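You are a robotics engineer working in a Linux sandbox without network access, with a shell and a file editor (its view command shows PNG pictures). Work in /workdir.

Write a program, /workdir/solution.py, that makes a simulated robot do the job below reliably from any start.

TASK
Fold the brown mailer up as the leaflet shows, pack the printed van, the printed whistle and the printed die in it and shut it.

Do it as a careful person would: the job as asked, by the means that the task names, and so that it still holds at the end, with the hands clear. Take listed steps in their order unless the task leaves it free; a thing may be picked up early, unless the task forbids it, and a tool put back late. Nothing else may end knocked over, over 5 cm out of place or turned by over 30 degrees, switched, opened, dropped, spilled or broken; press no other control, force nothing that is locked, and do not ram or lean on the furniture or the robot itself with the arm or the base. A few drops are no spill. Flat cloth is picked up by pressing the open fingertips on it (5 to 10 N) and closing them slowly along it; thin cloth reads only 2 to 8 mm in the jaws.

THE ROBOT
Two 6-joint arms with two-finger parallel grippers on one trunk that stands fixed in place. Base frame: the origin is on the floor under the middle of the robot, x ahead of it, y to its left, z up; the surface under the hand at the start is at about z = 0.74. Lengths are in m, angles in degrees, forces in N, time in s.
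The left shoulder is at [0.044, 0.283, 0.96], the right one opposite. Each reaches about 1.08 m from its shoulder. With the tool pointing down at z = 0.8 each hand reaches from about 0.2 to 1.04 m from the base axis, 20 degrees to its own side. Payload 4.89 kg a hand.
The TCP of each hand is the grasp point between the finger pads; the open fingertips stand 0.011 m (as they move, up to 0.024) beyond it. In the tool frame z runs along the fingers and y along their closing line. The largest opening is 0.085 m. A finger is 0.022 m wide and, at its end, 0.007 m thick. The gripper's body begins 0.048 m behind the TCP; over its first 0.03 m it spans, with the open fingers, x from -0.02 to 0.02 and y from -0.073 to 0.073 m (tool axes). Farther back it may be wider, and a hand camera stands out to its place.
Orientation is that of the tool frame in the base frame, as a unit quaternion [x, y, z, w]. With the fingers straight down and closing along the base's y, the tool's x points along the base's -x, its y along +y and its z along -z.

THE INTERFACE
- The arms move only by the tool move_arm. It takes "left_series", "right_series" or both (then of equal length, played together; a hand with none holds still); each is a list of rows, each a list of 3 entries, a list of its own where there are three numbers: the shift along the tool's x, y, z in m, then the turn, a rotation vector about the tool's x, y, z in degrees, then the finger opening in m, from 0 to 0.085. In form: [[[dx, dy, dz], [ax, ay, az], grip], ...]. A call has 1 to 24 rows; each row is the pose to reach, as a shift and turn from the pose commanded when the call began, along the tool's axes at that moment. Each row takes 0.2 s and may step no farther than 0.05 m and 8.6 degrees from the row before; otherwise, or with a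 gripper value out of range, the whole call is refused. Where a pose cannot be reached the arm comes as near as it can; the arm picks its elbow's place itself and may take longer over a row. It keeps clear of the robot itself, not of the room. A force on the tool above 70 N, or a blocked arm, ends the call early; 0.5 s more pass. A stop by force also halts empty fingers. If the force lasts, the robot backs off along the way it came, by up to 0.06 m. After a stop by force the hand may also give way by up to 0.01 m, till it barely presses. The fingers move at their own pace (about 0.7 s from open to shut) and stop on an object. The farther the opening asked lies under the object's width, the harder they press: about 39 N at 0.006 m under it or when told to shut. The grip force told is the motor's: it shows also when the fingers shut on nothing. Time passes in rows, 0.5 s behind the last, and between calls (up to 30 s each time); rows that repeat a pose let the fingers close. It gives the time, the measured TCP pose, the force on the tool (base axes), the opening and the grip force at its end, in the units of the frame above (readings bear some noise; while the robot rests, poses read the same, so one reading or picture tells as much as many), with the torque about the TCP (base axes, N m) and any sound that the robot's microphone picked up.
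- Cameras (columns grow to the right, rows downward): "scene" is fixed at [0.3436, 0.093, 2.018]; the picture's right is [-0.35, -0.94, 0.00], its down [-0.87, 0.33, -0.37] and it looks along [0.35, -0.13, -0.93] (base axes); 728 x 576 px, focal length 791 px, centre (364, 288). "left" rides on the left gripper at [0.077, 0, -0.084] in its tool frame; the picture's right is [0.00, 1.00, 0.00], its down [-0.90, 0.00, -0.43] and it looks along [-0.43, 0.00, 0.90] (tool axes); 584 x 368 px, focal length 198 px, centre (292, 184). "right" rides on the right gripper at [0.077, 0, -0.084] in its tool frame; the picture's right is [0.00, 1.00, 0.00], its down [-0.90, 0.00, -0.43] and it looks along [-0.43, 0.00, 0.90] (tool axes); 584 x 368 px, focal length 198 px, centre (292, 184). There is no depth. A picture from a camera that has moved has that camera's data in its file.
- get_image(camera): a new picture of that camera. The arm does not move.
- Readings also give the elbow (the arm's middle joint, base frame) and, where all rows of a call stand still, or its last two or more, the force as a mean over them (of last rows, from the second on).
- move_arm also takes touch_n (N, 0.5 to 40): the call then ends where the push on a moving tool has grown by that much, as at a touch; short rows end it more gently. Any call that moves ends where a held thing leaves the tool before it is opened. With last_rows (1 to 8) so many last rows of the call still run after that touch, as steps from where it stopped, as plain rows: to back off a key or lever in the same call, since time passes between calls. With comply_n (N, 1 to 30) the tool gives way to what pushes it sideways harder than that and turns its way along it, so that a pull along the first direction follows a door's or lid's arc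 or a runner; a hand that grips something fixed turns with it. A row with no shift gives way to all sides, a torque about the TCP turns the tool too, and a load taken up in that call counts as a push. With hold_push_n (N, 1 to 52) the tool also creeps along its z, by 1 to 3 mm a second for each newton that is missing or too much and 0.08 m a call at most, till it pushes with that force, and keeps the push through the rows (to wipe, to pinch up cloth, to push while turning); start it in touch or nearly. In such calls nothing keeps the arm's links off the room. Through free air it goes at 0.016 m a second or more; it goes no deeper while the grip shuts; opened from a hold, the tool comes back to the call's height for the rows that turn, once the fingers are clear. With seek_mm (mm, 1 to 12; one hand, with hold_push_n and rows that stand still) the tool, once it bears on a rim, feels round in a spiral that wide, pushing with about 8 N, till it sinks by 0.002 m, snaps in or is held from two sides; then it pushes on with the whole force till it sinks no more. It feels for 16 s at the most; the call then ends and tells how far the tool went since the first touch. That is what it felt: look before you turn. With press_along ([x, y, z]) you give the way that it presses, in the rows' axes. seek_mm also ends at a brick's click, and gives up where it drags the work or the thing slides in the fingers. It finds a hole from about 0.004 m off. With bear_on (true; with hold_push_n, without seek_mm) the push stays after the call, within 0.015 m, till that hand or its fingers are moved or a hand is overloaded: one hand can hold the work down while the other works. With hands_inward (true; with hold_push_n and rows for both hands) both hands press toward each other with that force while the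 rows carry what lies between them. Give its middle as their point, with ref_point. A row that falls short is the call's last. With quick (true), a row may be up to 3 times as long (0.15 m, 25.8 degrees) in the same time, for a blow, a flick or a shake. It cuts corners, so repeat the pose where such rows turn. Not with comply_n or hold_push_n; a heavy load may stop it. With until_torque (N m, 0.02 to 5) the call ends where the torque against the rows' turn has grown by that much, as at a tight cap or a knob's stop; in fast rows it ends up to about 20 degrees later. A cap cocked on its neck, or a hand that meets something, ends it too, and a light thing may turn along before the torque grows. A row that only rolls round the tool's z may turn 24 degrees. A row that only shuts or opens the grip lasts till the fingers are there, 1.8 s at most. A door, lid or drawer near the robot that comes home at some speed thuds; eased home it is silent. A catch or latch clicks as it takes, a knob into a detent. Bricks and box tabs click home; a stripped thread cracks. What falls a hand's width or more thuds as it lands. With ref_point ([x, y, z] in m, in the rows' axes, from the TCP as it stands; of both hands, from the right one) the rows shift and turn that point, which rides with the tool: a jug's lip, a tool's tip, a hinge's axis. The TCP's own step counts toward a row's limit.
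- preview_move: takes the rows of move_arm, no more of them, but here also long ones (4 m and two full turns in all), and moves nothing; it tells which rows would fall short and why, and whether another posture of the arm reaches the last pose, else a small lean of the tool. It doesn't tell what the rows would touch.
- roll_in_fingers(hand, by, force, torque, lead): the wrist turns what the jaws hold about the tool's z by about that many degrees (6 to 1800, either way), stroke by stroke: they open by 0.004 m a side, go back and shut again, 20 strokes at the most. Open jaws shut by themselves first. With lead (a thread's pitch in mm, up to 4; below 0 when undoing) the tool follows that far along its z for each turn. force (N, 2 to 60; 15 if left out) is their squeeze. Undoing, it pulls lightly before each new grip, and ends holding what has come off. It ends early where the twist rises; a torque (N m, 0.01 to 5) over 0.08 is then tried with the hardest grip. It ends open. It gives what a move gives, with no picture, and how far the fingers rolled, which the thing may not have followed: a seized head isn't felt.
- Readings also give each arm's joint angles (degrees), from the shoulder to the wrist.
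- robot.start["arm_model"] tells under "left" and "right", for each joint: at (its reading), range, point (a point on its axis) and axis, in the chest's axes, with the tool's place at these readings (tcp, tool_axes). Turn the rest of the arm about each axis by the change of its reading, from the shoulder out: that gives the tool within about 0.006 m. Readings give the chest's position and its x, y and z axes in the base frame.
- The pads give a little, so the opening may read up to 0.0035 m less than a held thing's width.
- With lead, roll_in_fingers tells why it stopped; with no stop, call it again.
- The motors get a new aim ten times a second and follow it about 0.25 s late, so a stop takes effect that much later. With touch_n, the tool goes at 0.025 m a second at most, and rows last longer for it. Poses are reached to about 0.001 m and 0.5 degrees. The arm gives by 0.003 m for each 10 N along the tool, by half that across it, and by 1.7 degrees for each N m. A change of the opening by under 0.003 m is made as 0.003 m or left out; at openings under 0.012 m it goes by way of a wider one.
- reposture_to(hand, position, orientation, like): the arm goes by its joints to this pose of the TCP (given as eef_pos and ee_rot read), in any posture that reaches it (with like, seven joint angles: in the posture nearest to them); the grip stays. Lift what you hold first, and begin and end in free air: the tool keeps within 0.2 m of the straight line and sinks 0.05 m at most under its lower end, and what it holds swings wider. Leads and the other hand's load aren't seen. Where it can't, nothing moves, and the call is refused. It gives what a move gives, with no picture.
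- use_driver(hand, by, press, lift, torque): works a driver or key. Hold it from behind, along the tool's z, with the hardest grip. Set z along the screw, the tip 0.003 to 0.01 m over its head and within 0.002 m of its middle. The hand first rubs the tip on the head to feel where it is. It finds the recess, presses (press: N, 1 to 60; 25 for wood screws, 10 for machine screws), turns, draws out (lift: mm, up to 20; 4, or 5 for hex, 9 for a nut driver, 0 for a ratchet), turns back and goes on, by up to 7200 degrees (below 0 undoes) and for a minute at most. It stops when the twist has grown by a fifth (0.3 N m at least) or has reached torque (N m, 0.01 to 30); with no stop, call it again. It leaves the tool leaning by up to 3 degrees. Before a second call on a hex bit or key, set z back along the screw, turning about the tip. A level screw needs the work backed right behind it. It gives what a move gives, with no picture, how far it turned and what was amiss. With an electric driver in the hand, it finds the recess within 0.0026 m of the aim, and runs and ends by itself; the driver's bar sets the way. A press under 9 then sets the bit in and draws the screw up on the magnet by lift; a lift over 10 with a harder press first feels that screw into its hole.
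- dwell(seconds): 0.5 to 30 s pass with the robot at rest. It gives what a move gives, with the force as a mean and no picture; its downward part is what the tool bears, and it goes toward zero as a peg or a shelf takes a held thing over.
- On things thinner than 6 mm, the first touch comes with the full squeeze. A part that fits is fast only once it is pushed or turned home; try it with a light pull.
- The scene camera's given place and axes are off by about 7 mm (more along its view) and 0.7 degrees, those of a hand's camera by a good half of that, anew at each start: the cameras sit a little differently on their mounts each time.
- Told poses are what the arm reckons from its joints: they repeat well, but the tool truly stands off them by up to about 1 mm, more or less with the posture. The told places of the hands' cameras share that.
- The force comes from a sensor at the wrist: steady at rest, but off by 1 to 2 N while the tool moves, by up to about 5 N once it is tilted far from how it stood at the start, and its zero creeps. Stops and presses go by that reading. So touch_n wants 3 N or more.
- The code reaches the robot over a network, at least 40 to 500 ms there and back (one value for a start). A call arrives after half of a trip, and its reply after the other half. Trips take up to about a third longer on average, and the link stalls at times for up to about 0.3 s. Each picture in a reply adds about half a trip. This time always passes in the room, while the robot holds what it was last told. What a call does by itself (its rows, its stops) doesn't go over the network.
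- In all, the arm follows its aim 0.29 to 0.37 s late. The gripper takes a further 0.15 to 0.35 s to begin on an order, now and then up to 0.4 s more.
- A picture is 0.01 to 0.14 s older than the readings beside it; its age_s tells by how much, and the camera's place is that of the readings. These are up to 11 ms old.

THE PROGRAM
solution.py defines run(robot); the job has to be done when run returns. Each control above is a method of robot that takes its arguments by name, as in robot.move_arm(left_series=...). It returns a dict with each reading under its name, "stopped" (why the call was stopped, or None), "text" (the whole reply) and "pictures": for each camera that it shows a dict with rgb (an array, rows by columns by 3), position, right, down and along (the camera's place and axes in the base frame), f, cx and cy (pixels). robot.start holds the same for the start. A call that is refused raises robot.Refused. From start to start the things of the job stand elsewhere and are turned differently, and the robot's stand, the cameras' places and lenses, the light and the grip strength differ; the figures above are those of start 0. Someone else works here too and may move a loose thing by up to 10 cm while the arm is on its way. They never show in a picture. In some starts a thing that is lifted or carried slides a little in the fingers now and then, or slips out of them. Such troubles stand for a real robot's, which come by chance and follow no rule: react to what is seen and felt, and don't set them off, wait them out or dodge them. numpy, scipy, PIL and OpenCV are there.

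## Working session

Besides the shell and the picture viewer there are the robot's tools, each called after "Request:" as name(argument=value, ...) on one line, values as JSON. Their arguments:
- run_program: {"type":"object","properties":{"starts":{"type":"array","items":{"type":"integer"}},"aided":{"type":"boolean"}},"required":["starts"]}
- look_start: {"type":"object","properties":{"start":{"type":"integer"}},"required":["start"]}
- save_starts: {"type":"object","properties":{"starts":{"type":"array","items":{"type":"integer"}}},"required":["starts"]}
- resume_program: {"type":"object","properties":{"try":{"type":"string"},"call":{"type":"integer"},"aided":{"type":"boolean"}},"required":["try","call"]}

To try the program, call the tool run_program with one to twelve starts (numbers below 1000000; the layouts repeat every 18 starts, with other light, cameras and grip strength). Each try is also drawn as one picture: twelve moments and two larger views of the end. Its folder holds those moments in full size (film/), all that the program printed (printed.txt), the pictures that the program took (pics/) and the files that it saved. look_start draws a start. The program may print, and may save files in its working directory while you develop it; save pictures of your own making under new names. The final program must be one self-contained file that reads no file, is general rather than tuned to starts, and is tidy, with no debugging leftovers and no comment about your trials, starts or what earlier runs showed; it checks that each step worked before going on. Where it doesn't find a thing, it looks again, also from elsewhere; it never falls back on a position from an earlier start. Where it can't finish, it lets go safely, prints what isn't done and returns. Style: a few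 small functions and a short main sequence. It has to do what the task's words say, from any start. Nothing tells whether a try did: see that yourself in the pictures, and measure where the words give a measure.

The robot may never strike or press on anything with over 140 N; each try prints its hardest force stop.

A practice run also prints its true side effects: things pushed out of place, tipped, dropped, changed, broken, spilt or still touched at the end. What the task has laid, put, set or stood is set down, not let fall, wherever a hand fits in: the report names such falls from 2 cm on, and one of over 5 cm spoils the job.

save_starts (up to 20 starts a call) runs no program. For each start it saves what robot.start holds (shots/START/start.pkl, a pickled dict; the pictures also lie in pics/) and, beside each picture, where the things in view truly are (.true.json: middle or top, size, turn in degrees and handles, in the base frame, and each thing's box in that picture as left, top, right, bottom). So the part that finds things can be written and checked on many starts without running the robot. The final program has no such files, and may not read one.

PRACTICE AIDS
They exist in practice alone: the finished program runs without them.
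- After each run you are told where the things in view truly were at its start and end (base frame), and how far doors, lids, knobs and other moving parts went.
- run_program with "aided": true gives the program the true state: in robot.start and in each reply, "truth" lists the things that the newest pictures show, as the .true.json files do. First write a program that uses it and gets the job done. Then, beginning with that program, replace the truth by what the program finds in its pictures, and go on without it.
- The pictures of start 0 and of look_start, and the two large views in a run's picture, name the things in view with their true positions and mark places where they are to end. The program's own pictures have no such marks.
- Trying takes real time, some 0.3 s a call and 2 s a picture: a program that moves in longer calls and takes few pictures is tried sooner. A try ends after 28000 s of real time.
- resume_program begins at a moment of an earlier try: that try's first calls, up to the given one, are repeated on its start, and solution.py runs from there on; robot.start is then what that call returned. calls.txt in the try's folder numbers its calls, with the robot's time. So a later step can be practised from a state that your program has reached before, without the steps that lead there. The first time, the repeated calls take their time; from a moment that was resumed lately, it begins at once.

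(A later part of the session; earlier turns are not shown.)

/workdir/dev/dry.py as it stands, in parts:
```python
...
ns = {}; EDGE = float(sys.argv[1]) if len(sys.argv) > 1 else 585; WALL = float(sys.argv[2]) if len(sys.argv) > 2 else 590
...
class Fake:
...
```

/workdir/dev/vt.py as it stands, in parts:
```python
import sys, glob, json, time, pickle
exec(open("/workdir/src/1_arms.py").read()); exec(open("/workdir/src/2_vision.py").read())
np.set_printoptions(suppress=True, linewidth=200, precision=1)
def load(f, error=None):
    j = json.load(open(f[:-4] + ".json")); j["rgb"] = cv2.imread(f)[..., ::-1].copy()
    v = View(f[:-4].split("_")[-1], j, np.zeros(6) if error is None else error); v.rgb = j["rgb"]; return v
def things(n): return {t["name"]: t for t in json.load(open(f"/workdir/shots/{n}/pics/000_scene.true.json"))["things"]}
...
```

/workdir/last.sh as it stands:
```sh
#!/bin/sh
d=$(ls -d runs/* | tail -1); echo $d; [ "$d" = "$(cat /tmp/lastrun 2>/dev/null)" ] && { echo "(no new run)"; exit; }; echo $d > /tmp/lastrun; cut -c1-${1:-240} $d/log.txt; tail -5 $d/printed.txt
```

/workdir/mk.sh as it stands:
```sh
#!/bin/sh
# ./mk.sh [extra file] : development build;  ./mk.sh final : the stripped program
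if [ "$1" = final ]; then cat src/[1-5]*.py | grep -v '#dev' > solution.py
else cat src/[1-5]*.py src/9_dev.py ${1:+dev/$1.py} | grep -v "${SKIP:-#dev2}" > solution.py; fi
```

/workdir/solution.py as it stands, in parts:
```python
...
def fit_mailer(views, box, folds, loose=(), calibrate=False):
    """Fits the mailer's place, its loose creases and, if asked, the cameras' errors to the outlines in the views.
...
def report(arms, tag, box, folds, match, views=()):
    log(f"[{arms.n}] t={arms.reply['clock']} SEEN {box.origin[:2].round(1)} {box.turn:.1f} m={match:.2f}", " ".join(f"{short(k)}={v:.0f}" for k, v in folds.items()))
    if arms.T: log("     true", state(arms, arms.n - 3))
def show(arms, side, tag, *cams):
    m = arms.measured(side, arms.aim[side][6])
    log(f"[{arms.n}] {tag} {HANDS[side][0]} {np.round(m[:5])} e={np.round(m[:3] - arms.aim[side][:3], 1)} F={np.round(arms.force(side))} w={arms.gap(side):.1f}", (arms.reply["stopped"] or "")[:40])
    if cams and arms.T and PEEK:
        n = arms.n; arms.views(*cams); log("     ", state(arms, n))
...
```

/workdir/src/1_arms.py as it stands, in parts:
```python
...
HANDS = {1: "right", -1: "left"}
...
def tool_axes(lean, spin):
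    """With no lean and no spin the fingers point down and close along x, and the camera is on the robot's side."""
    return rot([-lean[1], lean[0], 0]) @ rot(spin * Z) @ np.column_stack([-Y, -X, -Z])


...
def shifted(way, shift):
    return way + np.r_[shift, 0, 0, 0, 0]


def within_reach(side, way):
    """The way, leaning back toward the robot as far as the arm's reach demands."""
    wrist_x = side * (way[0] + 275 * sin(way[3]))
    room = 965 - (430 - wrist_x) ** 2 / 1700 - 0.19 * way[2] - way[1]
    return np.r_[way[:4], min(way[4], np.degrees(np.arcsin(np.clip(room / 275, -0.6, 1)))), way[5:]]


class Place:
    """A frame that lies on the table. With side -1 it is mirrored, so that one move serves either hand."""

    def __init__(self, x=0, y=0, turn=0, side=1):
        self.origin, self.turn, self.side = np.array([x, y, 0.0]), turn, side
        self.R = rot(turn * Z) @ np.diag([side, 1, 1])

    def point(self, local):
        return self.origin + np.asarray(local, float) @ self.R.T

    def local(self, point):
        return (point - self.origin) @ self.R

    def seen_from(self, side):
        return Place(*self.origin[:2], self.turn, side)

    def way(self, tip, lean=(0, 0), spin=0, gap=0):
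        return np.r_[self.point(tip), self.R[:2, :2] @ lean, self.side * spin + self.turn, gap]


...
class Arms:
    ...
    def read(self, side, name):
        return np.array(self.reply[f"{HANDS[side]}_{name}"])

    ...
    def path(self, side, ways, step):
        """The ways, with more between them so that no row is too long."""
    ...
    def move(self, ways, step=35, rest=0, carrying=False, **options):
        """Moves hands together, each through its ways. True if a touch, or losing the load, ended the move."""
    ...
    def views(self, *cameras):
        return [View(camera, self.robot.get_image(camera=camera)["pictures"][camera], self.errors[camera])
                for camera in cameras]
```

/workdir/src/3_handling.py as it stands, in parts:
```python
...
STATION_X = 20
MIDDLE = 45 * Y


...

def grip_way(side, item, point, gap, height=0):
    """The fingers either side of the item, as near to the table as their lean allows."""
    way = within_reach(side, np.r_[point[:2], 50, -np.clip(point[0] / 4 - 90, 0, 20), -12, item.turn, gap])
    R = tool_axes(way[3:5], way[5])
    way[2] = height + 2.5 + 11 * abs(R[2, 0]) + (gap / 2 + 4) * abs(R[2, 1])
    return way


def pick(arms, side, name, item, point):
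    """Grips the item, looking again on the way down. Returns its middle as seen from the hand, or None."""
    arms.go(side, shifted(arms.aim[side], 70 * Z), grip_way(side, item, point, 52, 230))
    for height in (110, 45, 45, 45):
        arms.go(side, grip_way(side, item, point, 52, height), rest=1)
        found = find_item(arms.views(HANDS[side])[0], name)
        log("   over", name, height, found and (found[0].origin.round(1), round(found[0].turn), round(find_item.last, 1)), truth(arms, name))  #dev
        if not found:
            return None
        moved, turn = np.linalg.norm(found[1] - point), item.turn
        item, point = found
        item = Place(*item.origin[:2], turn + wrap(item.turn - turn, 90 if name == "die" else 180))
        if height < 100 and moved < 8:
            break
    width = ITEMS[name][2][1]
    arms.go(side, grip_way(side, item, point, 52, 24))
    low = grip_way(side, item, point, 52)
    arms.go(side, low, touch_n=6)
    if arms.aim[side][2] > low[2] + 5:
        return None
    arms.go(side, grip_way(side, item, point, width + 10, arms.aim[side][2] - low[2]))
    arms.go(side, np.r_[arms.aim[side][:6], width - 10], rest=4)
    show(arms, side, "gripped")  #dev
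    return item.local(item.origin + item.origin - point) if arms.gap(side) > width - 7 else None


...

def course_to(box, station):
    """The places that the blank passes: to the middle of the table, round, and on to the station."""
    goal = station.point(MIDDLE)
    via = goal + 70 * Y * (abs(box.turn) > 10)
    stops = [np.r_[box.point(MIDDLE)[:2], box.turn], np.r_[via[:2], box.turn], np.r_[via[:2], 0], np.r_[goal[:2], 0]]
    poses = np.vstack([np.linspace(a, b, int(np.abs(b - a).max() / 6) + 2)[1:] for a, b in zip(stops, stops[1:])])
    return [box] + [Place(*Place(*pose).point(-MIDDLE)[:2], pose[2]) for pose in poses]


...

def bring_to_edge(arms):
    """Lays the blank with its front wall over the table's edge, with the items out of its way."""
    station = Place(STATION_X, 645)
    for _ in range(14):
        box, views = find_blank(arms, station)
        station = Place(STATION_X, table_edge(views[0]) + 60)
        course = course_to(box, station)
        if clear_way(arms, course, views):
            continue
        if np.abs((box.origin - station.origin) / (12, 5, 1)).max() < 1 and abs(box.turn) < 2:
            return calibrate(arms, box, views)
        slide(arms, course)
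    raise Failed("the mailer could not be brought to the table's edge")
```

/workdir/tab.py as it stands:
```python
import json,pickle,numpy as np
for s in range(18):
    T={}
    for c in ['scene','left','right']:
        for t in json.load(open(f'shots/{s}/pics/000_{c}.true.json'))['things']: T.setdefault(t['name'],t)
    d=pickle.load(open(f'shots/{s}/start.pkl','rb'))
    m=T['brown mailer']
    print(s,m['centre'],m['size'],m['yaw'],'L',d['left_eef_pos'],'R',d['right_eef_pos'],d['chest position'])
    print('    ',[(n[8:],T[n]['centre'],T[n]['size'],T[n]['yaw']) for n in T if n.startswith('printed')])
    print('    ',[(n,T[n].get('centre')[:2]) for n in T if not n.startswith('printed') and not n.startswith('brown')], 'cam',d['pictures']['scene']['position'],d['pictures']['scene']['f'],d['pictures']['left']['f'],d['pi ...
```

```bash
cd /workdir && ls runs | tail -5; cat runs/*031*/log.txt | cut -c1-220 | head -90; python tab.py | head -40
```

```text
027_start11
028_start11
029_start11
030_start7
031_start7
[4] t=2.3 SEEN [-26.6 865.4] 179.1 m=0.77 
     true  | -24 868 179 tilt 0
park van [241. 936.   0.] [320 892   0]
   over van 110 (array([244.7, 937.1,   0. ]), -14, 3.6) true 245 936 10 -15 tilt 0
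   over van 45 (array([245. , 937.3,   0. ]), -14, 4.2) true 245 936 10 -15 tilt 0
[13] gripped r [244. 932.   5.  -0. -12.] e=[ 0.2 -0.2 -0.2] F=[-1. -1. -0.] w=27.2 
[14] carried r [320. 892.  20.  -0. -12.] e=[ 0.3 -0.3 -0. ] F=[-0. -1. -0.] w=27.2 
[15] down r [320. 892.   5.  -0. -12.] e=[0. 0. 0.] F=[-1. -1.  1.] w=27.2 stopped in row 1 (right hand): the force
[21] t=29.5 SEEN [-26.5 865.9] 179.1 m=0.80 
     true  | -24 868 179 tilt 0
[29] pressing l [-27. 836.   3.  -0.  -0.] e=[0.  0.2 5. ] F=[ 2. -0.  8.] w=71.2 
[32] slid l [ 20. 724.   2.  -0.  -0.] e=[0.  1.3 4.6] F=[1. 2. 8.] w=71.2 
   resumed after stopped in row 3 (left hand): the held thing left the tool; 
[38] t=63.8 SEEN [  9.  808.9] 172.9 m=0.86 
     true  | 10 810 173 tilt 0
[45] pressing r [  5. 780.   2.   0.  -0.] e=[0.  0.  4.4] F=[-0. -2. 10.] w=71.2 
   resumed after stopped in row 14 (right hand): the held thing left the tool
[48] slid r [ 20. 727.   2.   0.  -1.] e=[0.3 2.8 4.2] F=[1. 3. 8.] w=71.2 
   resumed after stopped in row 3 (right hand): the held thing left the tool;
[54] t=97.9 SEEN [ 21.8 785.5] 167.1 m=0.87 
     true  | 23 786 167 tilt 0
[60] pressing r [ 15. 757.   2.  -0.   0.] e=[ 0.1 -0.1  3.3] F=[ 1. -2.  8.] w=71.2 
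[63] slid r [ 21. 725.   2.  -0.  -0.] e=[0.8 1.  3.1] F=[-0.  2.  7.] w=71.5 
   resumed after stopped in row 3 (right hand): the held thing left the tool;
[69] t=129.6 SEEN [ 20.1 767.5] 159.5 m=0.87 
     true  | 20 768 159 tilt 0
[75] pressing r [ 10. 740.   2.   0.   0.] e=[0.1 0.3 3.5] F=[ 0. -2.  8.] w=71.2 
[78] slid r [ 21. 724.   2.   0.  -0.] e=[0.7 1.4 3.5] F=[-1.  2.  8.] w=70.7 
[83] t=160.4 SEEN [ 22.1 769.7] 156.4 m=0.86 
     true  | 22 770 156 tilt 0
[89] pressing r [ 10. 742.   2.   0.   0.] e=[0.  0.2 3.8] F=[ 1. -2.  7.] w=71.2 
[92] slid r [ 21. 726.   2.  -0.  -1.] e=[0.7 2.5 3.7] F=[0. 3. 8.] w=70.7 
[97] t=191.1 SEEN [ 20.  769.7] 147.0 m=0.85 
     true  | 19 771 147 tilt 0
[103] pressing r [  3. 744.   2.  -0.   0.] e=[-0.   0.3  3.4] F=[ 0. -2.  7.] w=70.4 
[106] slid r [ 21. 725.   2.   0.  -1.] e=[1.1 2.2 3. ] F=[-1.  2.  6.] w=71.2 
[111] t=220.7 SEEN [ 26.8 764.1] 140.9 m=0.86 
     true  | 26 766 141 tilt 0
[117] pressing r [  8. 741.   2.   0.  -0.] e=[0.1 0.2 3.4] F=[ 0. -2.  7.] w=70.7 
   resumed after stopped in row 6 (right hand): the held thing left the tool;
[120] slid r [ 21. 725.   1.  -0.  -1.] e=[0.5 3.1 2.9] F=[1. 2. 8.] w=71.2 
   resumed after stopped in row 3 (right hand): the held thing left the tool;
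[126] t=251.9 SEEN [ 26.8 756.8] 134.0 m=0.88 
     true  | 26 760 134 tilt 0
[132] pressing r [  6. 736.   2.   0.  -0.] e=[0.1 0.2 3.6] F=[ 0. -2.  7.] w=71.2 
[135] slid r [ 21. 724.   2.  -0.  -0.] e=[0.9 2.2 3.1] F=[0. 3. 7.] w=71.5 
   resumed after stopped in row 3 (right hand): the held thing left the tool;
[141] t=281.9 SEEN [ 29.  757.2] 126.9 m=0.89 
     true  | 29 761 127 tilt 0
[147] pressing r [  5. 739.   2.  -0.   0.] e=[0.1 0.2 3.7] F=[ 1. -2.  7.] w=71.2 
[150] slid r [ 21. 724.   1.   0.  -1.] e=[1.  2.7 3.3] F=[1. 2. 8.] w=71.5 
[155] t=310.5 SEEN [ 26.5 741.6] 119.1 m=0.88 
     true  | 27 745 119 tilt 0
[161] pressing r [  0. 727.   2.   0.   0.] e=[0.1 0.2 3.7] F=[ 1. -2.  8.] w=70.7 
[164] slid r [ 21. 723.   2.   0.  -0.] e=[0.9 1.9 3.5] F=[1. 2. 7.] w=70.7 
[169] t=338.6 SEEN [ 27.7 739.9] 113.5 m=0.89 
     true  | 28 744 113 tilt 0
[177] pressing r [  0. 728.   2.   0.  -0.] e=[-0.4  0.5  4.7] F=[-0. -0.  8.] w=71.2 
   resumed after stopped in row 6 (right hand): the held thing left the tool;
[180] slid r [ 20. 724.   1.   0.  -1.] e=[-0.2  2.9  4.5] F=[0. 3. 8.] w=71.5 
   resumed after stopped in row 3 (right hand): the held thing left the tool;
[186] t=371.7 SEEN [ 25.8 733.1] 104.4 m=0.88 
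     true  | 27 737 104 tilt 0
[194] pressing l [ -2. 724.   3.   0.  -0.] e=[0.1 0.4 5.3] F=[ 2. -0.  9.] w=69.6 
   resumed after stopped in row 5 (left hand): the held thing left the tool; 
   resumed after stopped in row 18 (left hand): the held thing left the tool;
[198] slid l [ 21. 723.   2.   0.  -1.] e=[1.  2.5 4.7] F=[ 2.  4. 10.] w=70.7 
[203] t=404.0 SEEN [ 27.3 732.3] 99.4 m=0.84 
     true lbe=1 | 28 736 99 tilt 0
[209] pressing l [ -2. 728.   3.  -0.  -0.] e=[0.  0.  3.9] F=[ 1. -1.  8.] w=70.1 
[211] slid l [ 20. 723.   3.  -0.  -0.] e=[0.1 1.9 3.6] F=[1. 4. 7.] w=70.4 
FAILED 212 the mailer could not be brought to the table's edge
0 [0.727, 0.006, 0.741] [0.166, 0.103, 0.003] -66.0 L [0.6919, 0.2117, 0.9942] R [0.6851, -0.3405, 1.0315] [-0.0001, -0.0, 0.96]
     [('van', [0.736, -0.26, 0.75], [0.054, 0.027, 0.02], 167.0), ('whistle', [0.915, -0.212, 0.748], [0.059, 0.022, 0.017], -3.0), ('die', [1.008, 0.144, 0.75], [0.02, 0.02, 0.02], -16.0)]
     [('nozzle', [0.775, 0.335]), ('nozzle holder', [0.771, 0.335])] cam [0.3436 0.093  2.018 ] 791.3 197.5 197.5
1 [0.724, -0.071, 0.741] [0.166, 0.103, 0.003] -61.0 L [0.6397, 0.2157, 1.0686] R [0.6783, -0.3194, 1.0451] [-0.0002, -0.0001, 0.9599]
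     [('van', [0.921, -0.172, 0.75], [0.054, 0.027, 0.02], -138.0), ('whistle', [1.001, -0.233, 0.748], [0.059, 0.022, 0.017], -6.0), ('die', [0.977, -0.072, 0.75], [0.02, 0.02, 0.02], -63.0)]
     [('nozzle', [0.775, 0.335]), ('nozzle holder', [0.771, 0.335])] cam [ 0.5888 -0.0385  1.7113] 590.1 197.5 197.5
2 [0.763, 0.078, 0.741] [0.166, 0.103, 0.003] -107.0 L [0.5574, 0.2043, 0.9854] R [0.4993, -0.2545, 1.0426] [0.0001, 0.0001, 0.96]
     [('van', [0.825, -0.125, 0.75], [0.054, 0.027, 0.02], -96.0), ('whistle', [0.935, -0.259, 0.748], [0.059, 0.022, 0.017], -44.0), ('die', [1.004, 0.273, 0.75], [0.02, 0.02, 0.02], 161.0)]
     [('nozzle', [0.775, 0.385]), ('nozzle holder', [0.771, 0.385])] cam [ 0.5668 -0.157   1.7271] 636.1 197.5 197.5
3 [0.787, 0.043, 0.741] [0.166, 0.103, 0.003] -131.0 L [0.538, 0.1577, 1.0605] R [0.6506, -0.3771, 1.0296] [0.0, 0.0001, 0.9601]
     [('van', [0.898, -0.298, 0.75], [0.054, 0.027, 0.02], 14.0), ('whistle', [0.713, -0.202, 0.748], [0.059, 0.022, 0.017], -96.0), ('die', [0.968, 0.118, 0.75], [0.02, 0.02, 0.02], -2.0)]
     [('nozzle', [0.775, 0.385])] cam [0.6143 0.063  1.7194] 670.3 197.5 197.5
4 [0.748, 0.084, 0.741] [0.166, 0.103, 0.003] -136.0 L [0.5778, 0.1967, 1.0677] R [0.6091, -0.225, 1.032] [-0.0, 0.0001, 0.96]
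     [('van', [0.967, -0.177, 0.75], [0.054, 0.027, 0.02], 146.0), ('whistle', [0.76, -0.237, 0.748], [0.059, 0.022, 0.017], -69.0), ('die', [0.994, 0.209, 0.75], [0.02, 0.02, 0.02], 32.0)]
     [('nozzle', [0.775, 0.385]), ('nozzle holder', [0.771, 0.385])] cam [0.4667 0.0668 1.6546] 652.3 197.5 197.5
5 [0.797, 0.061, 0.741] [0.166, 0.103, 0.003] 177.0 L [0.5293, 0.185, 1.0258] R [0.6005, -0.2332, 0.9871] [-0.0002, -0.0, 0.9602]
     [('van', [0.8, -0.288, 0.75], [0.054, 0.027, 0.02], 127.0), ('whistle', [0.882, -0.233, 0.748], [0.059, 0.022, 0.017], -109.0), ('die', [0.967, 0.199, 0.75], [0.02, 0.02, 0.02], -90.0)]
     [] cam [ 0.6397 -0.0951  1.7095] 738.0 197.5 197.5
6 [0.726, 0.013, 0.741] [0.166, 0.103, 0.003] -123.0 L [0.5683, 0.248, 0.9919] R [0.582, -0.1952, 1.0613] [-0.0001, 0.0001, 0.9601]
     [('van', [0.977, -0.257, 0.75], [0.054, 0.027, 0.02], 63.0), ('whistle', [0.993, -0.097, 0.748], [0.059, 0.022, 0.017], -63.0), ('die', [0.877, 0.254, 0.75], [0.02, 0.02, 0.02], -30.0)]
     [('nozzle', [0.775, 0.385]), ('nozzle holder', [0.771, 0.385])] cam [0.6022 0.0874 1.7514] 555.3 197.5 197.5
7 [0.868, 0.024, 0.741] [0.166, 0.103, 0.003] 89.0 L [0.536, 0.1647, 1.0109] R [0.6932, -0.2633, 1.0116] [-0.0001, -0.0002, 0.9599]
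     [('van', [0.936, -0.245, 0.75], [0.054, 0.027, 0.02], 165.0), ('whistle', [0.971, -0.318, 0.748], [0.059, 0.022, 0.017], 134.0), ('die', [0.998, 0.239, 0.75], [0.02, 0.02, 0.02], -23.0)]
     [] cam [ 0.6323 -0.2939  1.6815] 720.5 197.5 197.5
8 [0.74, -0.067, 0.741] [0.166, 0.103, 0.003] -58.0 L [0.5309, 0.1796, 1.0807] R [0.6754, -0.3483, 1.0692] [-0.0001, -0.0001, 0.9601]
     [('van', [0.975, -0.279, 0.75], [0.054, 0.027, 0.02], 126.0), ('whistle', [0.836, -0.291, 0.748], [0.059, 0.022, 0.017], -172.0), ('die', [0.933, 0.157, 0.75], [0.02, 0.02, 0.02], -134.0)]
     [('nozzle', [0.775, 0.335])] cam [ 0.4982 -0.1993  1.6946] 689.2 197.5 197.5
9 [0.843, -0.021, 0.741] [0.166, 0.103, 0.003] 132.0 L [0.5798, 0.2183, 1.0402] R [0.68, -0.4195, 1.0035] [0.0001, -0.0001, 0.9602]
     [('van', [0.861, -0.292, 0.75], [0.054, 0.027, 0.02], -71.0), ('whistle', [1.014, -0.343, 0.748], [0.059, 0.022, 0.017], -83.0), ('die', [0.835, 0.183, 0.75], [0.02, 0.02, 0.02], 54.0)]
     [('nozzle', [0.775, 0.385]), ('nozzle holder', [0.771, 0.385])] cam [ 0.6303 -0.1411  1.7534] 686.7 197.5 197.5
10 [0.74, -0.099, 0.741] [0.166, 0.103, 0.003] -94.0 L [0.5335, 0.1719, 1.0659] R [0.5447, -0.3568, 0.984] [0.0, 0.0, 0.9599]
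     [('van', [0.954, -0.307, 0.75], [0.054, 0.027, 0.02], 129.0), ('whistle', [1.043, -0.427, 0.748], [0.059, 0.022, 0.017], 26.0), ('die', [1.005, 0.201, 0.75], [0.02, 0.02, 0.02], 173.0)]
     [] cam [ 0.5933 -0.3228  1.7405] 697.1 197.5 197.5
11 [0.763, 0.027, 0.741] [0.166, 0.103, 0.003] -89.0 L [0.6287, 0.2259, 0.992] R [0.7064, -0.3023, 1.0116] [-0.0001, -0.0, 0.9601]
     [('van', [0.847, -0.341, 0.75], [0.054, 0.027, 0.02], -175.0), ('whistle', [0.988, -0.289, 0.748], [0.059, 0.022, 0.017], -148.0), ('die', [0.934, 0.219, 0.75], [0.02, 0.02, 0.02], 23.0)]
     [('nozzle', [0.775, 0.335]), ('nozzle holder', [0.771, 0.335]), ('silicone sock', [0.715, 0.47])] cam [ 0.5515 -0.4038  1.9987] 791.3 197.5 197.5
12 [0.725, 0.027, 0.741] [0.166, 0.103, 0.003] -119.0 L [0.6756, 0.1788, 1.0242] R [0.5465, -0.2563, 1.0102] [0.0001, 0.0001, 0.9598]
     [('van', [0.684, -0.213, 0.75], [0.054, 0.027, 0.02], 58.0), ('whistle', [0.953, -0.384, 0.748], [0.059, 0.022, 0.017], -34.0), ('die', [0.871, 0.281, 0.75], [0.02, 0.02, 0.02], 133.0)]
     [('nozzle', [0.775, 0.335]), ('nozzle holder', [0.771, 0.335])] cam [ 0.5471 -0.0624  1.7767] 605.3 197.5 197.5
13 [0.742, -0.099, 0.741] [0.166, 0.103, 0.003] -97.0 L [0.5501, 0.1077, 0.9977] R [0.5639, -0.4179, 1.071] [-0.0, 0.0, 0.9599]
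```

View /workdir/start0/pics/000_scene.png

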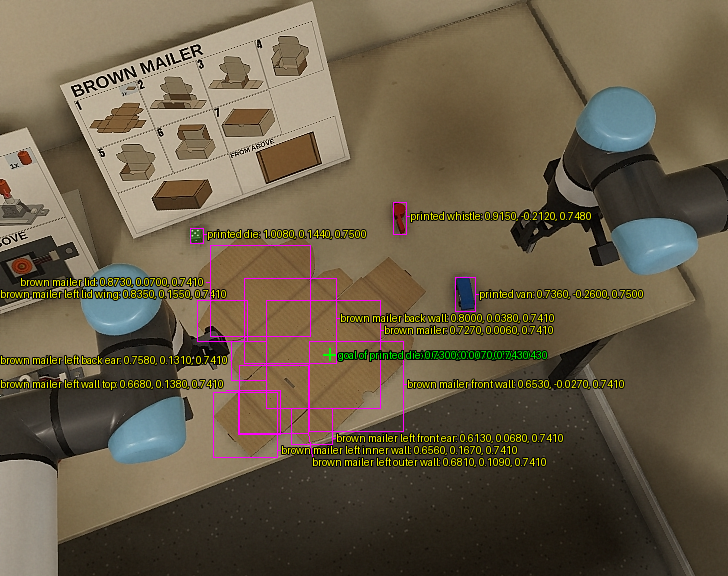

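```bash
cd /workdir && python - <<'E'
import re
s = open("src/3_handling.py").read()
a = s.index("def course_to"); b = s.index("def bring_to_edge")
s = s[:a] + '''# The corners between the ears and the side flaps. Fingertips in two opposite ones hold the blank from all sides.
NOTCHES = np.array([(131, 64, 0), (131, -64, 0), (-131, 64, 0), (-131, -64, 0)])


def course_to(box, station):
    """The places that the blank passes: to the middle of the table, round, and on to the station."""
    via = station.point(min(80, abs(box.turn)) * Y)[:2]
    stops = np.array([(*box.origin[:2], box.turn), (*via, box.turn), (*via, np.clip(box.turn, -88, 88)), (*station.origin[:2], 0)])
    poses = [np.linspace(a, b, int(np.abs((b - a) / (10, 10, 4)).max()) + 2)[1:] for a, b in zip(stops, stops[1:])]
    return [box] + [Place(*pose) for pose in np.vstack(poses)]


def slide(arms, course):
    """Moves the blank between two fingertips, as far along the course as the hands stay side by side."""
    def stretch(notch):
        abreast = np.array([(place.R @ notch)[0] for place in course] + [0])
        count = np.argmax(abreast < 57)
        return count, abreast[:count].min(initial=146)

    def ways(places, slack, heights):
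        return {side: [above_table(side, place.way(side * (notch + slack * np.sign(notch)) + height * Z, spin=spin))
                       for place in places for height in heights] for side in HANDS}

    notch = max(NOTCHES, key=stretch)
    course, spin = course[:stretch(notch)[0]], -180 * np.sign(course[0].turn) * (notch[0] < 0)
    arms.move(ways(course[:1], 9, (100, 35)), rest=1)
    box, _, match = fit_mailer(arms.views("left", "right"), course[0], {})
    report(arms, "hover", box, {}, match)  #dev
    if match > 0.4 and np.abs(box.point(notch) - course[0].point(notch)).max() < 7:
        arms.move(ways([box], 9, (8,)), rest=1)
        arms.move(ways([box], 9, (0.8,)), touch_n=5, rest=1)
        show(arms, 1, "down"); show(arms, -1, "down")  #dev
        if max(arms.aim[side][2] - way[0][2] for side, way in ways([box], 9, (0.8,)).items()) < 1.2:
            arms.move(ways([box], 0, (0.8,)), step=4)
            arms.move(ways(course, 0, (0.8,)), rest=2)
            show(arms, 1, "slid"); show(arms, -1, "slid")  #dev
            arms.move(ways(course[-1:], 4, (0.8, 2)))
    arms.move({side: [shifted(arms.aim[side], 100 * Z)] for side in HANDS})


''' + s[b:]
s = s.replace('MIDDLE = 45 * Y\n', '')
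a = s.index("def grip_way"); b = s.index("def pick")
s = s[:a] + '''def grip_way(side, item, point, gap, height=0):
    """The fingers either side of the item, as near to the table as their lean allows."""
    return above_table(side, np.r_[point[:2], height + 2.5, -np.clip(point[0] / 4 - 90, 0, 20), -12, item.turn, gap])


''' + s[b:]
s = s.replace("for _ in range(14):", "for _ in range(10):")
open("src/3_handling.py", "w").write(s)
s = open("src/1_arms.py").read()
s = s.replace('''class Place:''', '''def above_table(side, way):
    """The way, raised so that its height is that of the fingertips' lowest corner."""
    way = within_reach(side, way)
    R = tool_axes(way[3:5], way[5])
    return shifted(way, (11 * abs(R[2, 0]) + (way[6] / 2 + 4) * abs(R[2, 1])) * Z)


class Place:''')
open("src/1_arms.py", "w").write(s)
E
cat > dev/dry2.py <<'E'
"""Dry run of the sliding for every layout."""
import sys, os; sys.path.insert(0, "/workdir/dev"); sys.argv = sys.argv[:1]
import dry; from dry import *
import vt
os.makedirs("/tmp/dry", exist_ok=True); src = open("/workdir/solution.py").read()
exec(src, ns); P = ns["Place"]; ns["log"] = lambda *a: None
ns["fit_mailer"] = lambda views, box, folds, *a, **k: (box, folds, 1)
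import json, glob
for n in range(18):
    T = {t["name"]: t for t in json.load(open(f"/workdir/shots/{n}/pics/000_scene.true.json"))["things"]} if 0 else None
    st = pickle.load(open(f"/workdir/shots/{n}/start.pkl", "rb"))
    m = vt.things(n)["brown mailer"]; box = P(-m["centre"][1] * 1000, m["centre"][0] * 1000, ns["wrap"](m["yaw"] + 90))
    dry.EDGE = edge = 635 if n in (7, 10) else 585
    os.chdir("/tmp/dry"); arms = ns["Arms"](Fake(n)); station = P(20, edge + 60); print(n, box.origin.round(), box.turn)
    for k in range(3):
        ns["step_back"](arms, station); course = ns["course_to"](box, station); last = []
        mv = arms.move
        def spy(ways, *a, **kw):
            if kw.get("rest") == 2: last.append(len(ways[1])); print("   lean", min(w[4] for s in ways for w in ways[s]).round(), "near", min(w[1] - edge for s in ways for w in ways[s]).round())
            kw.pop("touch_n", None); return mv(ways, *a, **kw)
        arms.move = spy; ns["slide"](arms, course); arms.move = mv
        box = course[last[0] - 1]
        if last[0] == len(course): break
        print("   ->", box.origin.round(), box.turn)
    os.chdir("/workdir")
E
./mk.sh; cat dev/vt.py; python dev/dry2.py 2>&1 | tail -80
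```

```text
import sys, glob, json, time, pickle
exec(open("/workdir/src/1_arms.py").read()); exec(open("/workdir/src/2_vision.py").read())
np.set_printoptions(suppress=True, linewidth=200, precision=1)
def load(f, error=None):
    j = json.load(open(f[:-4] + ".json")); j["rgb"] = cv2.imread(f)[..., ::-1].copy()
    v = View(f[:-4].split("_")[-1], j, np.zeros(6) if error is None else error); v.rgb = j["rgb"]; return v
def things(n): return {t["name"]: t for t in json.load(open(f"/workdir/shots/{n}/pics/000_scene.true.json"))["things"]}
def place(m): return Place(-m["centre"][1] * 1000, m["centre"][0] * 1000, wrap(m["yaw"] + 90))
def draw(views, zoom=2):
    out = []; spots, miss = fit_mailer.last; k = 0
    for v, (w, p, n) in zip(views, spots):
        im = cv2.resize(v.rgb, None, fx=zoom, fy=zoom, interpolation=cv2.INTER_CUBIC)
        for q, e in zip(p, miss[k:]): cv2.circle(im, tuple(np.int32((q + 0.5) * zoom)), 1, (255, 0, 0) if np.isnan(e) else (0, 255, 0) if abs(e) < 2 else (0, 0, 255), -1)
        k += len(p); out.append(im[..., ::-1])
    return out
0 [ -6. 727.   0.] 24.0
   lean 0.0 near -4.0
1 [ 71. 724.   0.] 29.0
   lean 0.0 near -4.0
2 [-78. 763.   0.] -17.0
   lean 0.0 near -4.0
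3 [-43. 787.   0.] -41.0
   lean 0.0 near -4.0
4 [-84. 748.   0.] -46.0
   lean 0.0 near -4.0
5 [-61. 797.   0.] -93.0
   lean -5.0 near -4.0
6 [-13. 726.   0.] -33.0
   lean 0.0 near -4.0
7 [-24. 868.   0.] 179.0
   lean -7.0 near 7.0
   -> [ 20. 775.   0.] 88.0
   lean -2.0 near -4.0
8 [ 67. 740.   0.] 32.0
   lean 0.0 near -4.0
9 [ 21. 843.   0.] -138.0
  1 step_back <module> {wall: (0, (-0.569))}
   lean 0.0 near 7.0
   -> [ 20. 725.   0.] -88.0
   lean 0.0 near -4.0
10 [ 99. 740.   0.] -4.0
   lean 0.0 near -4.0
11 [-27. 763.   0.] 1.0
   lean 0.0 near -4.0
12 [-27. 725.   0.] -29.0
   lean 0.0 near -4.0
13 [ 99. 742.   0.] -7.0
  1 step_back <module> {wall: (0, (-0.563))}
   lean 0.0 near -4.0
14 [ 60. 722.   0.] -6.0
   lean 0.0 near -4.0
15 [101. 701.   0.] 19.0
   lean 0.0 near -4.0
16 [ 53. 807.   0.] 140.0
   lean 0.0 near 7.0
   -> [ 20. 725.   0.] 88.0
   lean 0.0 near -4.0
17 [ 51. 704.   0.] -13.0
  1 step_back <module> {wall: (0, (-0.573))}
   lean 0.0 near -4.0
```

Request:
run_program(starts=[7], aided=true)

```text
start 7: the program ran to its end; ended at 192 s after 135 calls; force stops 0; side effects: none; picture: runs/032_start7/film.png
truly, at the start (base frame, m): brown mailer middle [0.868, 0.024, 0.741], turned 89.0 degrees; printed van middle [0.936, -0.245, 0.75], turned 165.0 degrees; brown mailer inside top [0.864, 0.024, 0.743], turned 89.0 degrees; printed whistle middle [0.971, -0.318, 0.748], turned 134.0 degrees; printed die middle [0.998, 0.239, 0.75], turned -23.0 degrees; brown mailer tuck flap middle [0.633, 0.029, 0.741], turned to -0.0 degrees (shut 90.0, open 0.0); brown mailer right lid wing middle [0.71, 0.121, 0.741], turned to 0.0 degrees (shut 90.0, open 0.0); brown mailer left lid wing middle [0.706, -0.065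, 0.741], turned to 0.0 degrees (shut 90.0, open 0.0); brown mailer left inner wall middle [0.864, -0.152, 0.741], turned to -0.0 degrees (shut 90.0, open 0.0); brown mailer left back ear middle [0.786, -0.076, 0.741], turned to 0.0 degrees (shut 90.0, open 0.0); brown mailer lid middle [0.708, 0.028, 0.741], turned to -0.0 degrees (shut 90.0, open 0.0); brown mailer left wall top middle [0.864, -0.121, 0.741], turned to -0.0 degrees (shut 90.0, open 0.0); brown mailer left outer wall middle [0.865, -0.088, 0.741], turned to -0.0 degrees (shut 90.0, open 0.0); brown mailer right back ear middle [0.791, 0.128, 0.741], turned to 0.0 degrees (shut 90.0, open 0.0); brown mailer back wall middle [0.787, 0.026, 0.741], turned to -0.0 degrees (shut 90.0, open 0.0); brown mailer left front ear middle [0.944, -0.08, 0.741], turned to -0.0 degrees (shut 90.0, open 0.0)
truly, at the end (base frame, m): brown mailer middle [0.686, -0.029, 0.742], turned -88.0 degrees; printed van middle [0.936, -0.245, 0.75], turned 165.0 degrees; brown mailer inside top [0.69, -0.029, 0.743], turned -88.0 degrees; printed whistle middle [0.971, -0.318, 0.748], turned 134.0 degrees; printed die middle [0.998, 0.239, 0.75], turned -23.0 degrees; brown mailer right front ear middle [0.611, -0.134, 0.741], turned to 0.0 degrees (shut 90.0, open 0.0); brown mailer left back ear middle [0.761, 0.077, 0.742], turned to 0.2 degrees (shut 90.0, open 0.0); brown mailer right outer wall middle [0.69, -0.141, 0.742], turned to -0.0 degrees (shut 90.0, open 0.0); brown mailer right wall top middle [0.691, -0.173, 0.742], turned to 0.4 degrees (shut 90.0, open 0.0); brown mailer left wall top middle [0.68, 0.116, 0.742], turned to -0.0 degrees (shut 90.0, open 0.0); brown mailer left outer wall middle [0.681,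 0.084, 0.742], turned to 0.0 degrees (shut 90.0, open 0.0); brown mailer right inner wall middle [0.693, -0.205, 0.742], turned to 0.0 degrees (shut 90.0, open 0.0); brown mailer left inner wall middle [0.679, 0.147, 0.742], turned to 0.1 degrees (shut 90.0, open 0.0); brown mailer left lid wing middle [0.842, 0.071, 0.742], turned to 0.1 degrees (shut 90.0, open 0.0); brown mailer front wall middle [0.606, -0.032, 0.741], turned to -0.4 degrees (shut 90.0, open 0.0); brown mailer back wall middle [0.766, -0.025, 0.742], turned to -0.0 degrees (shut 90.0, open 0.0)
truly, parts that move: brown mailer tuck flap turns from 90 (shut) to 0 (open) degrees: -0 at the start, -0 to -0 on the way, 0 at the end; brown mailer right lid wing turns from 90 (shut) to 0 (open) degrees: 0 at the start, 0 to 0.1 on the way, 0.1 at the end; brown mailer left lid wing turns from 90 (shut) to 0 (open) degrees: 0 at the start, 0 to 0.1 on the way, 0.1 at the end; brown mailer left inner wall turns from 90 (shut) to 0 (open) degrees: -0 at the start, -0 to 0.1 on the way, 0.1 at the end; brown mailer left back ear turns from 90 (shut) to 0 (open) degrees: 0 at the start, -0.2 to 0.5 on the way, 0.2 at the end; brown mailer lid turns from 90 (shut) to 0 (open) degrees: -0 at the start, -0 to 0.2 on the way, 0.1 at the end; brown mailer left wall top turns from 90 (shut) to 0 (open) degrees: -0 at the start, -0.1 to -0 on the way, -0 at the end; brown mailer left outer wall turns from 90 (shut) to 0 (open) degrees: -0 at the start, -0.1 to -0 on the way, 0 at the end
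Not done: the mailer could not be brought to the table's edge
```

```bash
cd /workdir && ./last.sh 200
```

```text
runs/032_start7
[4] t=2.3 SEEN [-26.6 865.3] 179.1 m=0.77 
     true  | -24 868 179 tilt 0
[7] t=8.3 SEEN [-25.5 867.1] 178.7 m=0.63 
     true  | -24 868 179 tilt 0
[9] down r [116. 937.   2.  -0.  -6.] e=[ 0.1 -0.3 -0.3] F=[-1. -1.  0.] w=0.0 
[9] down l [-167.  797.    1.   -0.    0.] e=[ 0.3 -0.2  0.4] F=[1. 0. 0.] w=0.0 
[12] slid r [ 80. 640.   2.  -0.  -0.] e=[ 0.5 -0.3  1.6] F=[2. 1. 6.] w=0.0 
[12] slid l [-39. 906.   4.   0.  -6.] e=[ 0.2 -0.1  2.2] F=[-1.  0.  6.] w=0.0 
[18] t=28.7 SEEN [ 36.8 787.5] 112.1 m=0.82 
     true  | 38 790 112 tilt 0
[21] t=34.8 SEEN [ 36.3 792.9] 112.2 m=0.58 
     true  | 38 790 112 tilt 0
[23] down r [156. 691.   1.   0.  -0.] e=[-0.7 -0.   0.4] F=[-0. -1. -1.] w=0.0 
[23] down l [-84. 895.   1.  -0.  -0.] e=[ 0.5 -0.1 -0.1] F=[ 0.  0. -0.] w=0.0 
[25] slid r [ 80. 638.   2.   0.   0.] e=[ 0.5 -0.7  0.9] F=[ 0. -1. -0.] w=0.0 
[25] slid l [-39. 905.   3.   0.  -6.] e=[ 0.2 -0.1  1.9] F=[-1.  0.  5.] w=0.0 
[31] t=49.6 SEEN [ 11.2 774.2] 90.9 m=0.84 
     true  | 13 777 91 tilt 0
[34] t=56.3 SEEN [ 14.2 775.3] 90.7 m=0.64 
     true  | 13 777 91 tilt 0
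[36] down r [ 85. 916.   1.  -0.  -5.] e=[-0.3 -0.2  0.1] F=[-0. -1.  0.] w=0.0 
[36] down l [-57. 634.   2.   0.   0.] e=[-0.2 -0.1  0.8] F=[ 1.  0. -1.] w=0.0 
[39] slid r [151. 629.   1.  -0.  -0.] e=[-0.2  0.  -0.2] F=[ 0. -0. -0.] w=0.0 
[39] slid l [-111.  757.    2.   -0.    0.] e=[0.1 0.3 1.3] F=[ 0. -0.  1.] w=0.0 
[45] t=73.1 SEEN [ 40.2 751.4] 45.7 m=0.79 
     true  | 42 754 45 tilt 0
[48] t=78.4 SEEN [ 41.6 752.1] 45.5 m=0.61 
     true  | 42 754 45 tilt 0
[50] down r [192. 800.   1.  -0.  -0.] e=[ 0.4 -0.4 -0. ] F=[ 0. -1.  0.] w=0.0 
[50] down l [-108.  704.    1.   -0.   -0.] e=[0.3 0.1 0.3] F=[ 1.  0. -1.] w=0.0 
[52] slid r [151. 627.   2.  -0.   0.] e=[ 0.4 -0.8  1.6] F=[0. 0. 3.] w=0.0 
[52] slid l [-111.  757.    3.    0.    0.] e=[-0.3  0.8  2. ] F=[-1. -1.  4.] w=0.0 
[58] t=92.5 SEEN [ 36.8 716. ] 17.9 m=0.85 
     true  | 38 718 18 tilt 0
[61] t=97.1 SEEN [ 37.2 716.9] 17.7 m=0.60 
     true  | 38 718 18 tilt 0
[63] down r [192. 690.   1.   0.   0.] e=[-0.3 -0.3  0.5] F=[-0. -1. -0.] w=0.0 
[63] down l [-118.  744.    1.   -0.    0.] e=[-0.   0.1  0.1] F=[ 1. -0.  0.] w=0.0 
[65] slid r [151. 628.   2.   0.  -0.] e=[-0.1 -1.2  1.5] F=[ 0. -1.  3.] w=0.0 
[65] slid l [-111.  757.    2.    0.    0.] e=[-0.4  0.2  1.3] F=[ 0. -1.  1.] w=0.0 
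[71] t=109.8 SEEN [ 36.  700.2] 10.5 m=0.88 
     true  | 37 703 10 tilt 0
[74] t=114.5 SEEN [ 36.7 701.4] 10.5 m=0.63 
     true  | 37 703 10 tilt 0
[76] down r [187. 655.   1.   0.   0.] e=[-0.4 -0.3  0.3] F=[-0. -1.  0.] w=0.0 
[76] down l [-114.  748.    1.   -0.   -0.] e=[0.4 0.1 0.5] F=[ 1. -0. -0.] w=0.0 
[78] slid r [151. 627.   2.  -0.  -0.] e=[-0.1 -0.7  1.6] F=[-0.  1.  2.] w=0.0 
[78] slid l [-111.  756.    1.   -0.   -0.] e=[-0.4  0.1  0.1] F=[ 0. -0. -1.] w=0.0 
[84] t=126.7 SEEN [ 34.  690.4] 7.3 m=0.86 
     true  | 35 693 7 tilt 0
[87] t=131.4 SEEN [ 34.1 691.2] 7.3 m=0.66 
     true  | 35 693 7 tilt 0
[89] down r [182. 636.   1.  -0.  -0.] e=[-0.3 -1.1  0.4] F=[-1. -1. -1.] w=0.0 
[89] down l [-114.  746.    1.    0.   -0.] e=[ 0.  -0.2  0.7] F=[ 1.  0. -1.] w=0.0 
[91] slid r [151. 629.   2.  -0.  -0.] e=[-0.1 -0.4  1.6] F=[-0.  1.  2.] w=0.0 
[91] slid l [-111.  756.    1.    0.   -0.] e=[ 0.1 -0.5  0.3] F=[ 0.  0. -1.] w=0.0 
[97] t=143.3 SEEN [ 32.2 685.7] 5.0 m=0.90 
     true  | 33 688 5 tilt 0
[100] t=147.9 SEEN [ 32.1 686.3] 5.0 m=0.62 
     true  | 33 688 5 tilt 0
[102] down r [178. 625.   1.   0.   0.] e=[-0.3 -0.5  0.4] F=[ 0. -0. -1.] w=0.0 
[102] down l [-114.  746.    2.    0.    0.] e=[-0.  -0.2  0.8] F=[1. 0. 0.] w=0.0 
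[104] slid r [151. 629.   2.  -0.  -0.] e=[ 0.1 -0.5  1.7] F=[0. 1. 2.] w=0.0 
[104] slid l [-112.  757.    1.   -0.   -0.] e=[-0.5  0.   0.2] F=[ 1.  0. -1.] w=0.0 
[110] t=159.9 SEEN [ 30.8 683. ] 3.7 m=0.92 
     true  | 31 685 3 tilt 0
[113] t=164.6 SEEN [ 30.8 683.3] 3.9 m=0.59 
     true  | 31 685 3 tilt 0
[115] down r [175. 619.   1.   0.   0.] e=[-0.1 -0.7  0.4] F=[-0. -0. -1.] w=0.0 
[115] down l [-114.  747.    1.   -0.   -0.] e=[0.4 0.  0.5] F=[1. 0. 0.] w=0.0 
[117] slid r [151. 629.   2.  -0.  -0.] e=[-0.1 -0.7  1.6] F=[ 0. -1.  3.] w=0.0 
[117] slid l [-111.  758.    1.   -0.   -0.] e=[-0.3  0.1  0.4] F=[ 1. -0. -1.] w=0.0 
[123] t=176.3 SEEN [ 29.3 683.1] 3.1 m=0.91 
     true  | 30 685 3 tilt 0
[126] t=181.1 SEEN [ 29.6 683.8] 3.1 m=0.62 
     true  | 30 685 3 tilt 0
[128] down r [173. 618.   1.   0.   0.] e=[-0.2 -1.   0.5] F=[-0. -1. -0.] w=0.0 
[128] down l [-114.  749.    2.    0.   -0.] e=[-0.1 -0.1  0.8] F=[ 1.  0. -1.] w=0.0 
[130] slid r [151. 629.   2.   0.  -0.] e=[ 0.4 -0.2  1.6] F=[-0. -0.  1.] w=0.0 
[130] slid l [-111.  757.    1.    0.   -0.] e=[ 0.3 -0.   0.3] F=[-0.  0. -1.] w=0.0 
FAILED 132 the mailer could not be brought to the table's edge
Not done: the mailer could not be brought to the table's edge
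```

```bash
cd /workdir && grep -h -A2 "^level" runs/*/log.txt | cut -c1-250 | head -20; grep -n "raised\|root" runs/029*/log.txt | cut -c1-200 | head; grep -c . runs/032*/texts.txt; sed -n '/^9 /,/^10 /p' runs/032*/texts.txt | head -30
```

```text
level {1: np.float64(-0.22797586330950637), -1: np.float64(-0.027927408230102202)}
[5] caged t=12.4 |r [133.  65.   0.] e=[1.7 0.6 0.3] F=[3. 2. 0.] w=0.0 |l [-132.  -64.    0.] e=[-1.  -0.3  0.2] F=[-4. -2.  2.] w=0.0 
[6] placed t=14.1 |r [136.  69.  80.] e=[-0.2 -0.   0.1] F=[-0. -0.  1.] w=0.0 |l [-136.  -69.   80.] e=[ 0.1 -0.1 -0.1] F=[ 0. -1. -1.] w=0.0 
--
level {1: np.float64(-0.22797586330950637), -1: np.float64(0.17207258866910635)}
[5] caged t=12.4 |r [132.  64.   0.] e=[1.4 0.2 0.3] F=[3. 1. 0.] w=0.0 |l [-132.  -64.   -0.] e=[-1.2 -0.  -0.4] F=[-4. -1.  1.] w=0.0 
[6] placed t=14.1 |r [136.  69.  80.] e=[ 0.2 -0.3  0.5] F=[0. 0. 0.] w=0.0 |l [-136.  -69.   80.] e=[-0.4  0.   0.1] F=[-0. -1. -0.] w=0.0 
6:[14] raised t=312.5 |l [-191.  -23.   48.] e=[-1.9  0.4  2.4] F=[-6. -0.  5.] w=0.0 
1742
9 clock: 11.5
left_eef_pos: [0.7971, 0.1669, 0.7654]
left_ee_rot: [0.01, 1.0, -0.002, 0.0]
left_wrist_force: [0.1, -1.3, 0.0]
left_ft_torque: [0.2, 0.01, 0.0]
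left_grip_width: 0.0
left_gripper_force: 27.8
left_joint angles: [9.0, 52.5, 0.0, 70.1, 122.6, 89.8, 7.9]
left_elbow: [0.392, 0.3598, 1.218]
right_eef_pos: [0.9342, -0.1162, 0.7658]
right_ee_rot: [0.012, 0.999, 0.0, 0.052]
right_wrist_force: [-0.8, 0.8, 0.1]
right_ft_torque: [-0.13, -0.11, -0.01]
right_grip_width: 0.0
right_gripper_force: 24.7
right_joint angles: [11.2, 74.0, 0.0, 27.8, 107.7, 91.3, 12.6]
right_elbow: [0.46, -0.3341, 1.077]
left joints allow a turn about the tool's z of: [180.0, -160.0]
right joints allow a turn about the tool's z of: [160.0, -180.0]
chest position: [-0.0001, -0.0002, 0.9599]
chest axes: [[1.0, 0.0, 0.0], [0.0, 1.0, 0.0], [0.0, 0.0, 1.0]]
10 clock: 13.1
```

```bash
cd /workdir && python - <<'E'
s = open("src/3_handling.py").read()
s = s.replace("[(131, 64, 0), (131, -64, 0), (-131, 64, 0), (-131, -64, 0)]", "[(x, y, 0) for x in (133, -133) for y in (65.5, -65.5)]")
s = s.replace("(0.8,)", "(-0.7,)").replace("(0.8, 2)", "(-0.7, 2)").replace("< 1.2:", "< 2.2:").replace("abreast < 57", "abreast < 58").replace("initial=146", "initial=150")
open("src/3_handling.py", "w").write(s)
E
./mk.sh
```

```text
(no output)
```

Request:
run_program(starts=[7], aided=true)

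```text
start 7: the program ran to its end; ended at 65 s after 41 calls; force stops 1, the hardest at 70 N; side effects: none; picture: runs/033_start7/film.png
truly, at the start (base frame, m): brown mailer middle [0.868, 0.024, 0.741], turned 89.0 degrees; printed van middle [0.936, -0.245, 0.75], turned 165.0 degrees; brown mailer inside top [0.864, 0.024, 0.743], turned 89.0 degrees; printed whistle middle [0.971, -0.318, 0.748], turned 134.0 degrees; printed die middle [0.998, 0.239, 0.75], turned -23.0 degrees; brown mailer tuck flap middle [0.633, 0.029, 0.741], turned to -0.0 degrees (shut 90.0, open 0.0); brown mailer right lid wing middle [0.71, 0.121, 0.741], turned to 0.0 degrees (shut 90.0, open 0.0); brown mailer left lid wing middle [0.706, -0.065, 0.741], turned to 0.0 degrees (shut 90.0, open 0.0); brown mailer left inner wall middle [0.864, -0.152, 0.741], turned to -0.0 degrees (shut 90.0, open 0.0); brown mailer left back ear middle [0.786, -0.076, 0.741], turned to 0.0 degrees (shut 90.0, open 0.0); brown mailer lid middle [0.708, 0.028, 0.741], turned to -0.0 degrees (shut 90.0, open 0.0); brown mailer left wall top middle [0.864, -0.121, 0.741], turned to -0.0 degrees (shut 90.0, open 0.0); brown mailer left outer wall middle [0.865, -0.088, 0.741], turned to -0.0 degrees (shut 90.0, open 0.0); brown mailer right back ear middle [0.791, 0.128, 0.741], turned to 0.0 degrees (shut 90.0, open 0.0); brown mailer back wall middle [0.787, 0.026, 0.741], turned to -0.0 degrees (shut 90.0, open 0.0); brown mailer left front ear middle [0.944, -0.08, 0.741], turned to -0.0 degrees (shut 90.0, open 0.0)
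truly, at the end (base frame, m): brown mailer middle [0.765, -0.021, 0.742], turned -10.0 degrees; printed van middle [0.936, -0.245, 0.75], turned 165.0 degrees; brown mailer inside top [0.765, -0.017, 0.743], turned -10.0 degrees; printed whistle middle [0.971, -0.318, 0.748], turned 134.0 degrees; printed die middle [0.998, 0.239, 0.75], turned -23.0 degrees; brown mailer left back ear middle [0.677, 0.075, 0.742], turned to 0.0 degrees (shut 90.0, open 0.0); brown mailer right front ear middle [0.852, -0.116, 0.742], turned to 0.4 degrees (shut 90.0, open 0.0); brown mailer left wall top middle [0.622, 0.004, 0.742], turned to 0.3 degrees (shut 90.0, open 0.0); brown mailer left outer wall middle [0.654, -0.002, 0.742], turned to -0.0 degrees (shut 90.0, open 0.0); brown mailer right outer wall middle [0.875, -0.04, 0.742], turned to -0.0 degrees (shut 90.0, open 0.0); brown mailer right inner wall middle [0.938, -0.051, 0.742], turned to 0.0 degrees (shut 90.0, open 0.0); brown mailer left inner wall middle [0.591, 0.009, 0.742], turned to 0.0 degrees (shut 90.0, open 0.0); brown mailer left lid wing middle [0.7, 0.152, 0.742], turned to 0.0 degrees (shut 90.0, open 0.0); brown mailer back wall middle [0.778, 0.059, 0.742], turned to -0.0 degrees (shut 90.0, open 0.0); brown mailer front wall middle [0.751, -0.1, 0.742], turned to -0.0 degrees (shut 90.0, open 0.0); brown mailer right back ear middle [0.879, 0.039, 0.742], turned to 0.2 degrees (shut 90.0, open 0.0)
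truly, parts that move: brown mailer tuck flap turns from 90 (shut) to 0 (open) degrees: -0 at the start, -0 to -0 on the way, -0 at the end; brown mailer right lid wing turns from 90 (shut) to 0 (open) degrees: 0 at the start, 0 to 0.1 on the way, 0.1 at the end; brown mailer left lid wing turns from 90 (shut) to 0 (open) degrees: 0 at the start, 0 to 0 on the way, 0 at the end; brown mailer left inner wall turns from 90 (shut) to 0 (open) degrees: -0 at the start, -0 to -0 on the way, 0 at the end; brown mailer left back ear turns from 90 (shut) to 0 (open) degrees: 0 at the start, 0 to 0.1 on the way, 0 at the end; brown mailer lid turns from 90 (shut) to 0 (open) degrees: -0 at the start, -0 to -0 on the way, 0 at the end; brown mailer left wall top turns from 90 (shut) to 0 (open) degrees: -0 at the start, -0 to 0.4 on the way, 0.3 at the end; brown mailer left outer wall turns from 90 (shut) to 0 (open) degrees: -0 at the start, -0.2 to -0 on the way, -0 at the end
Not done: stopped in row 7 (left hand): the force on the tool passed its limit at 70 N (the readings are from after the stop); the commanded pose is now the measured one
```

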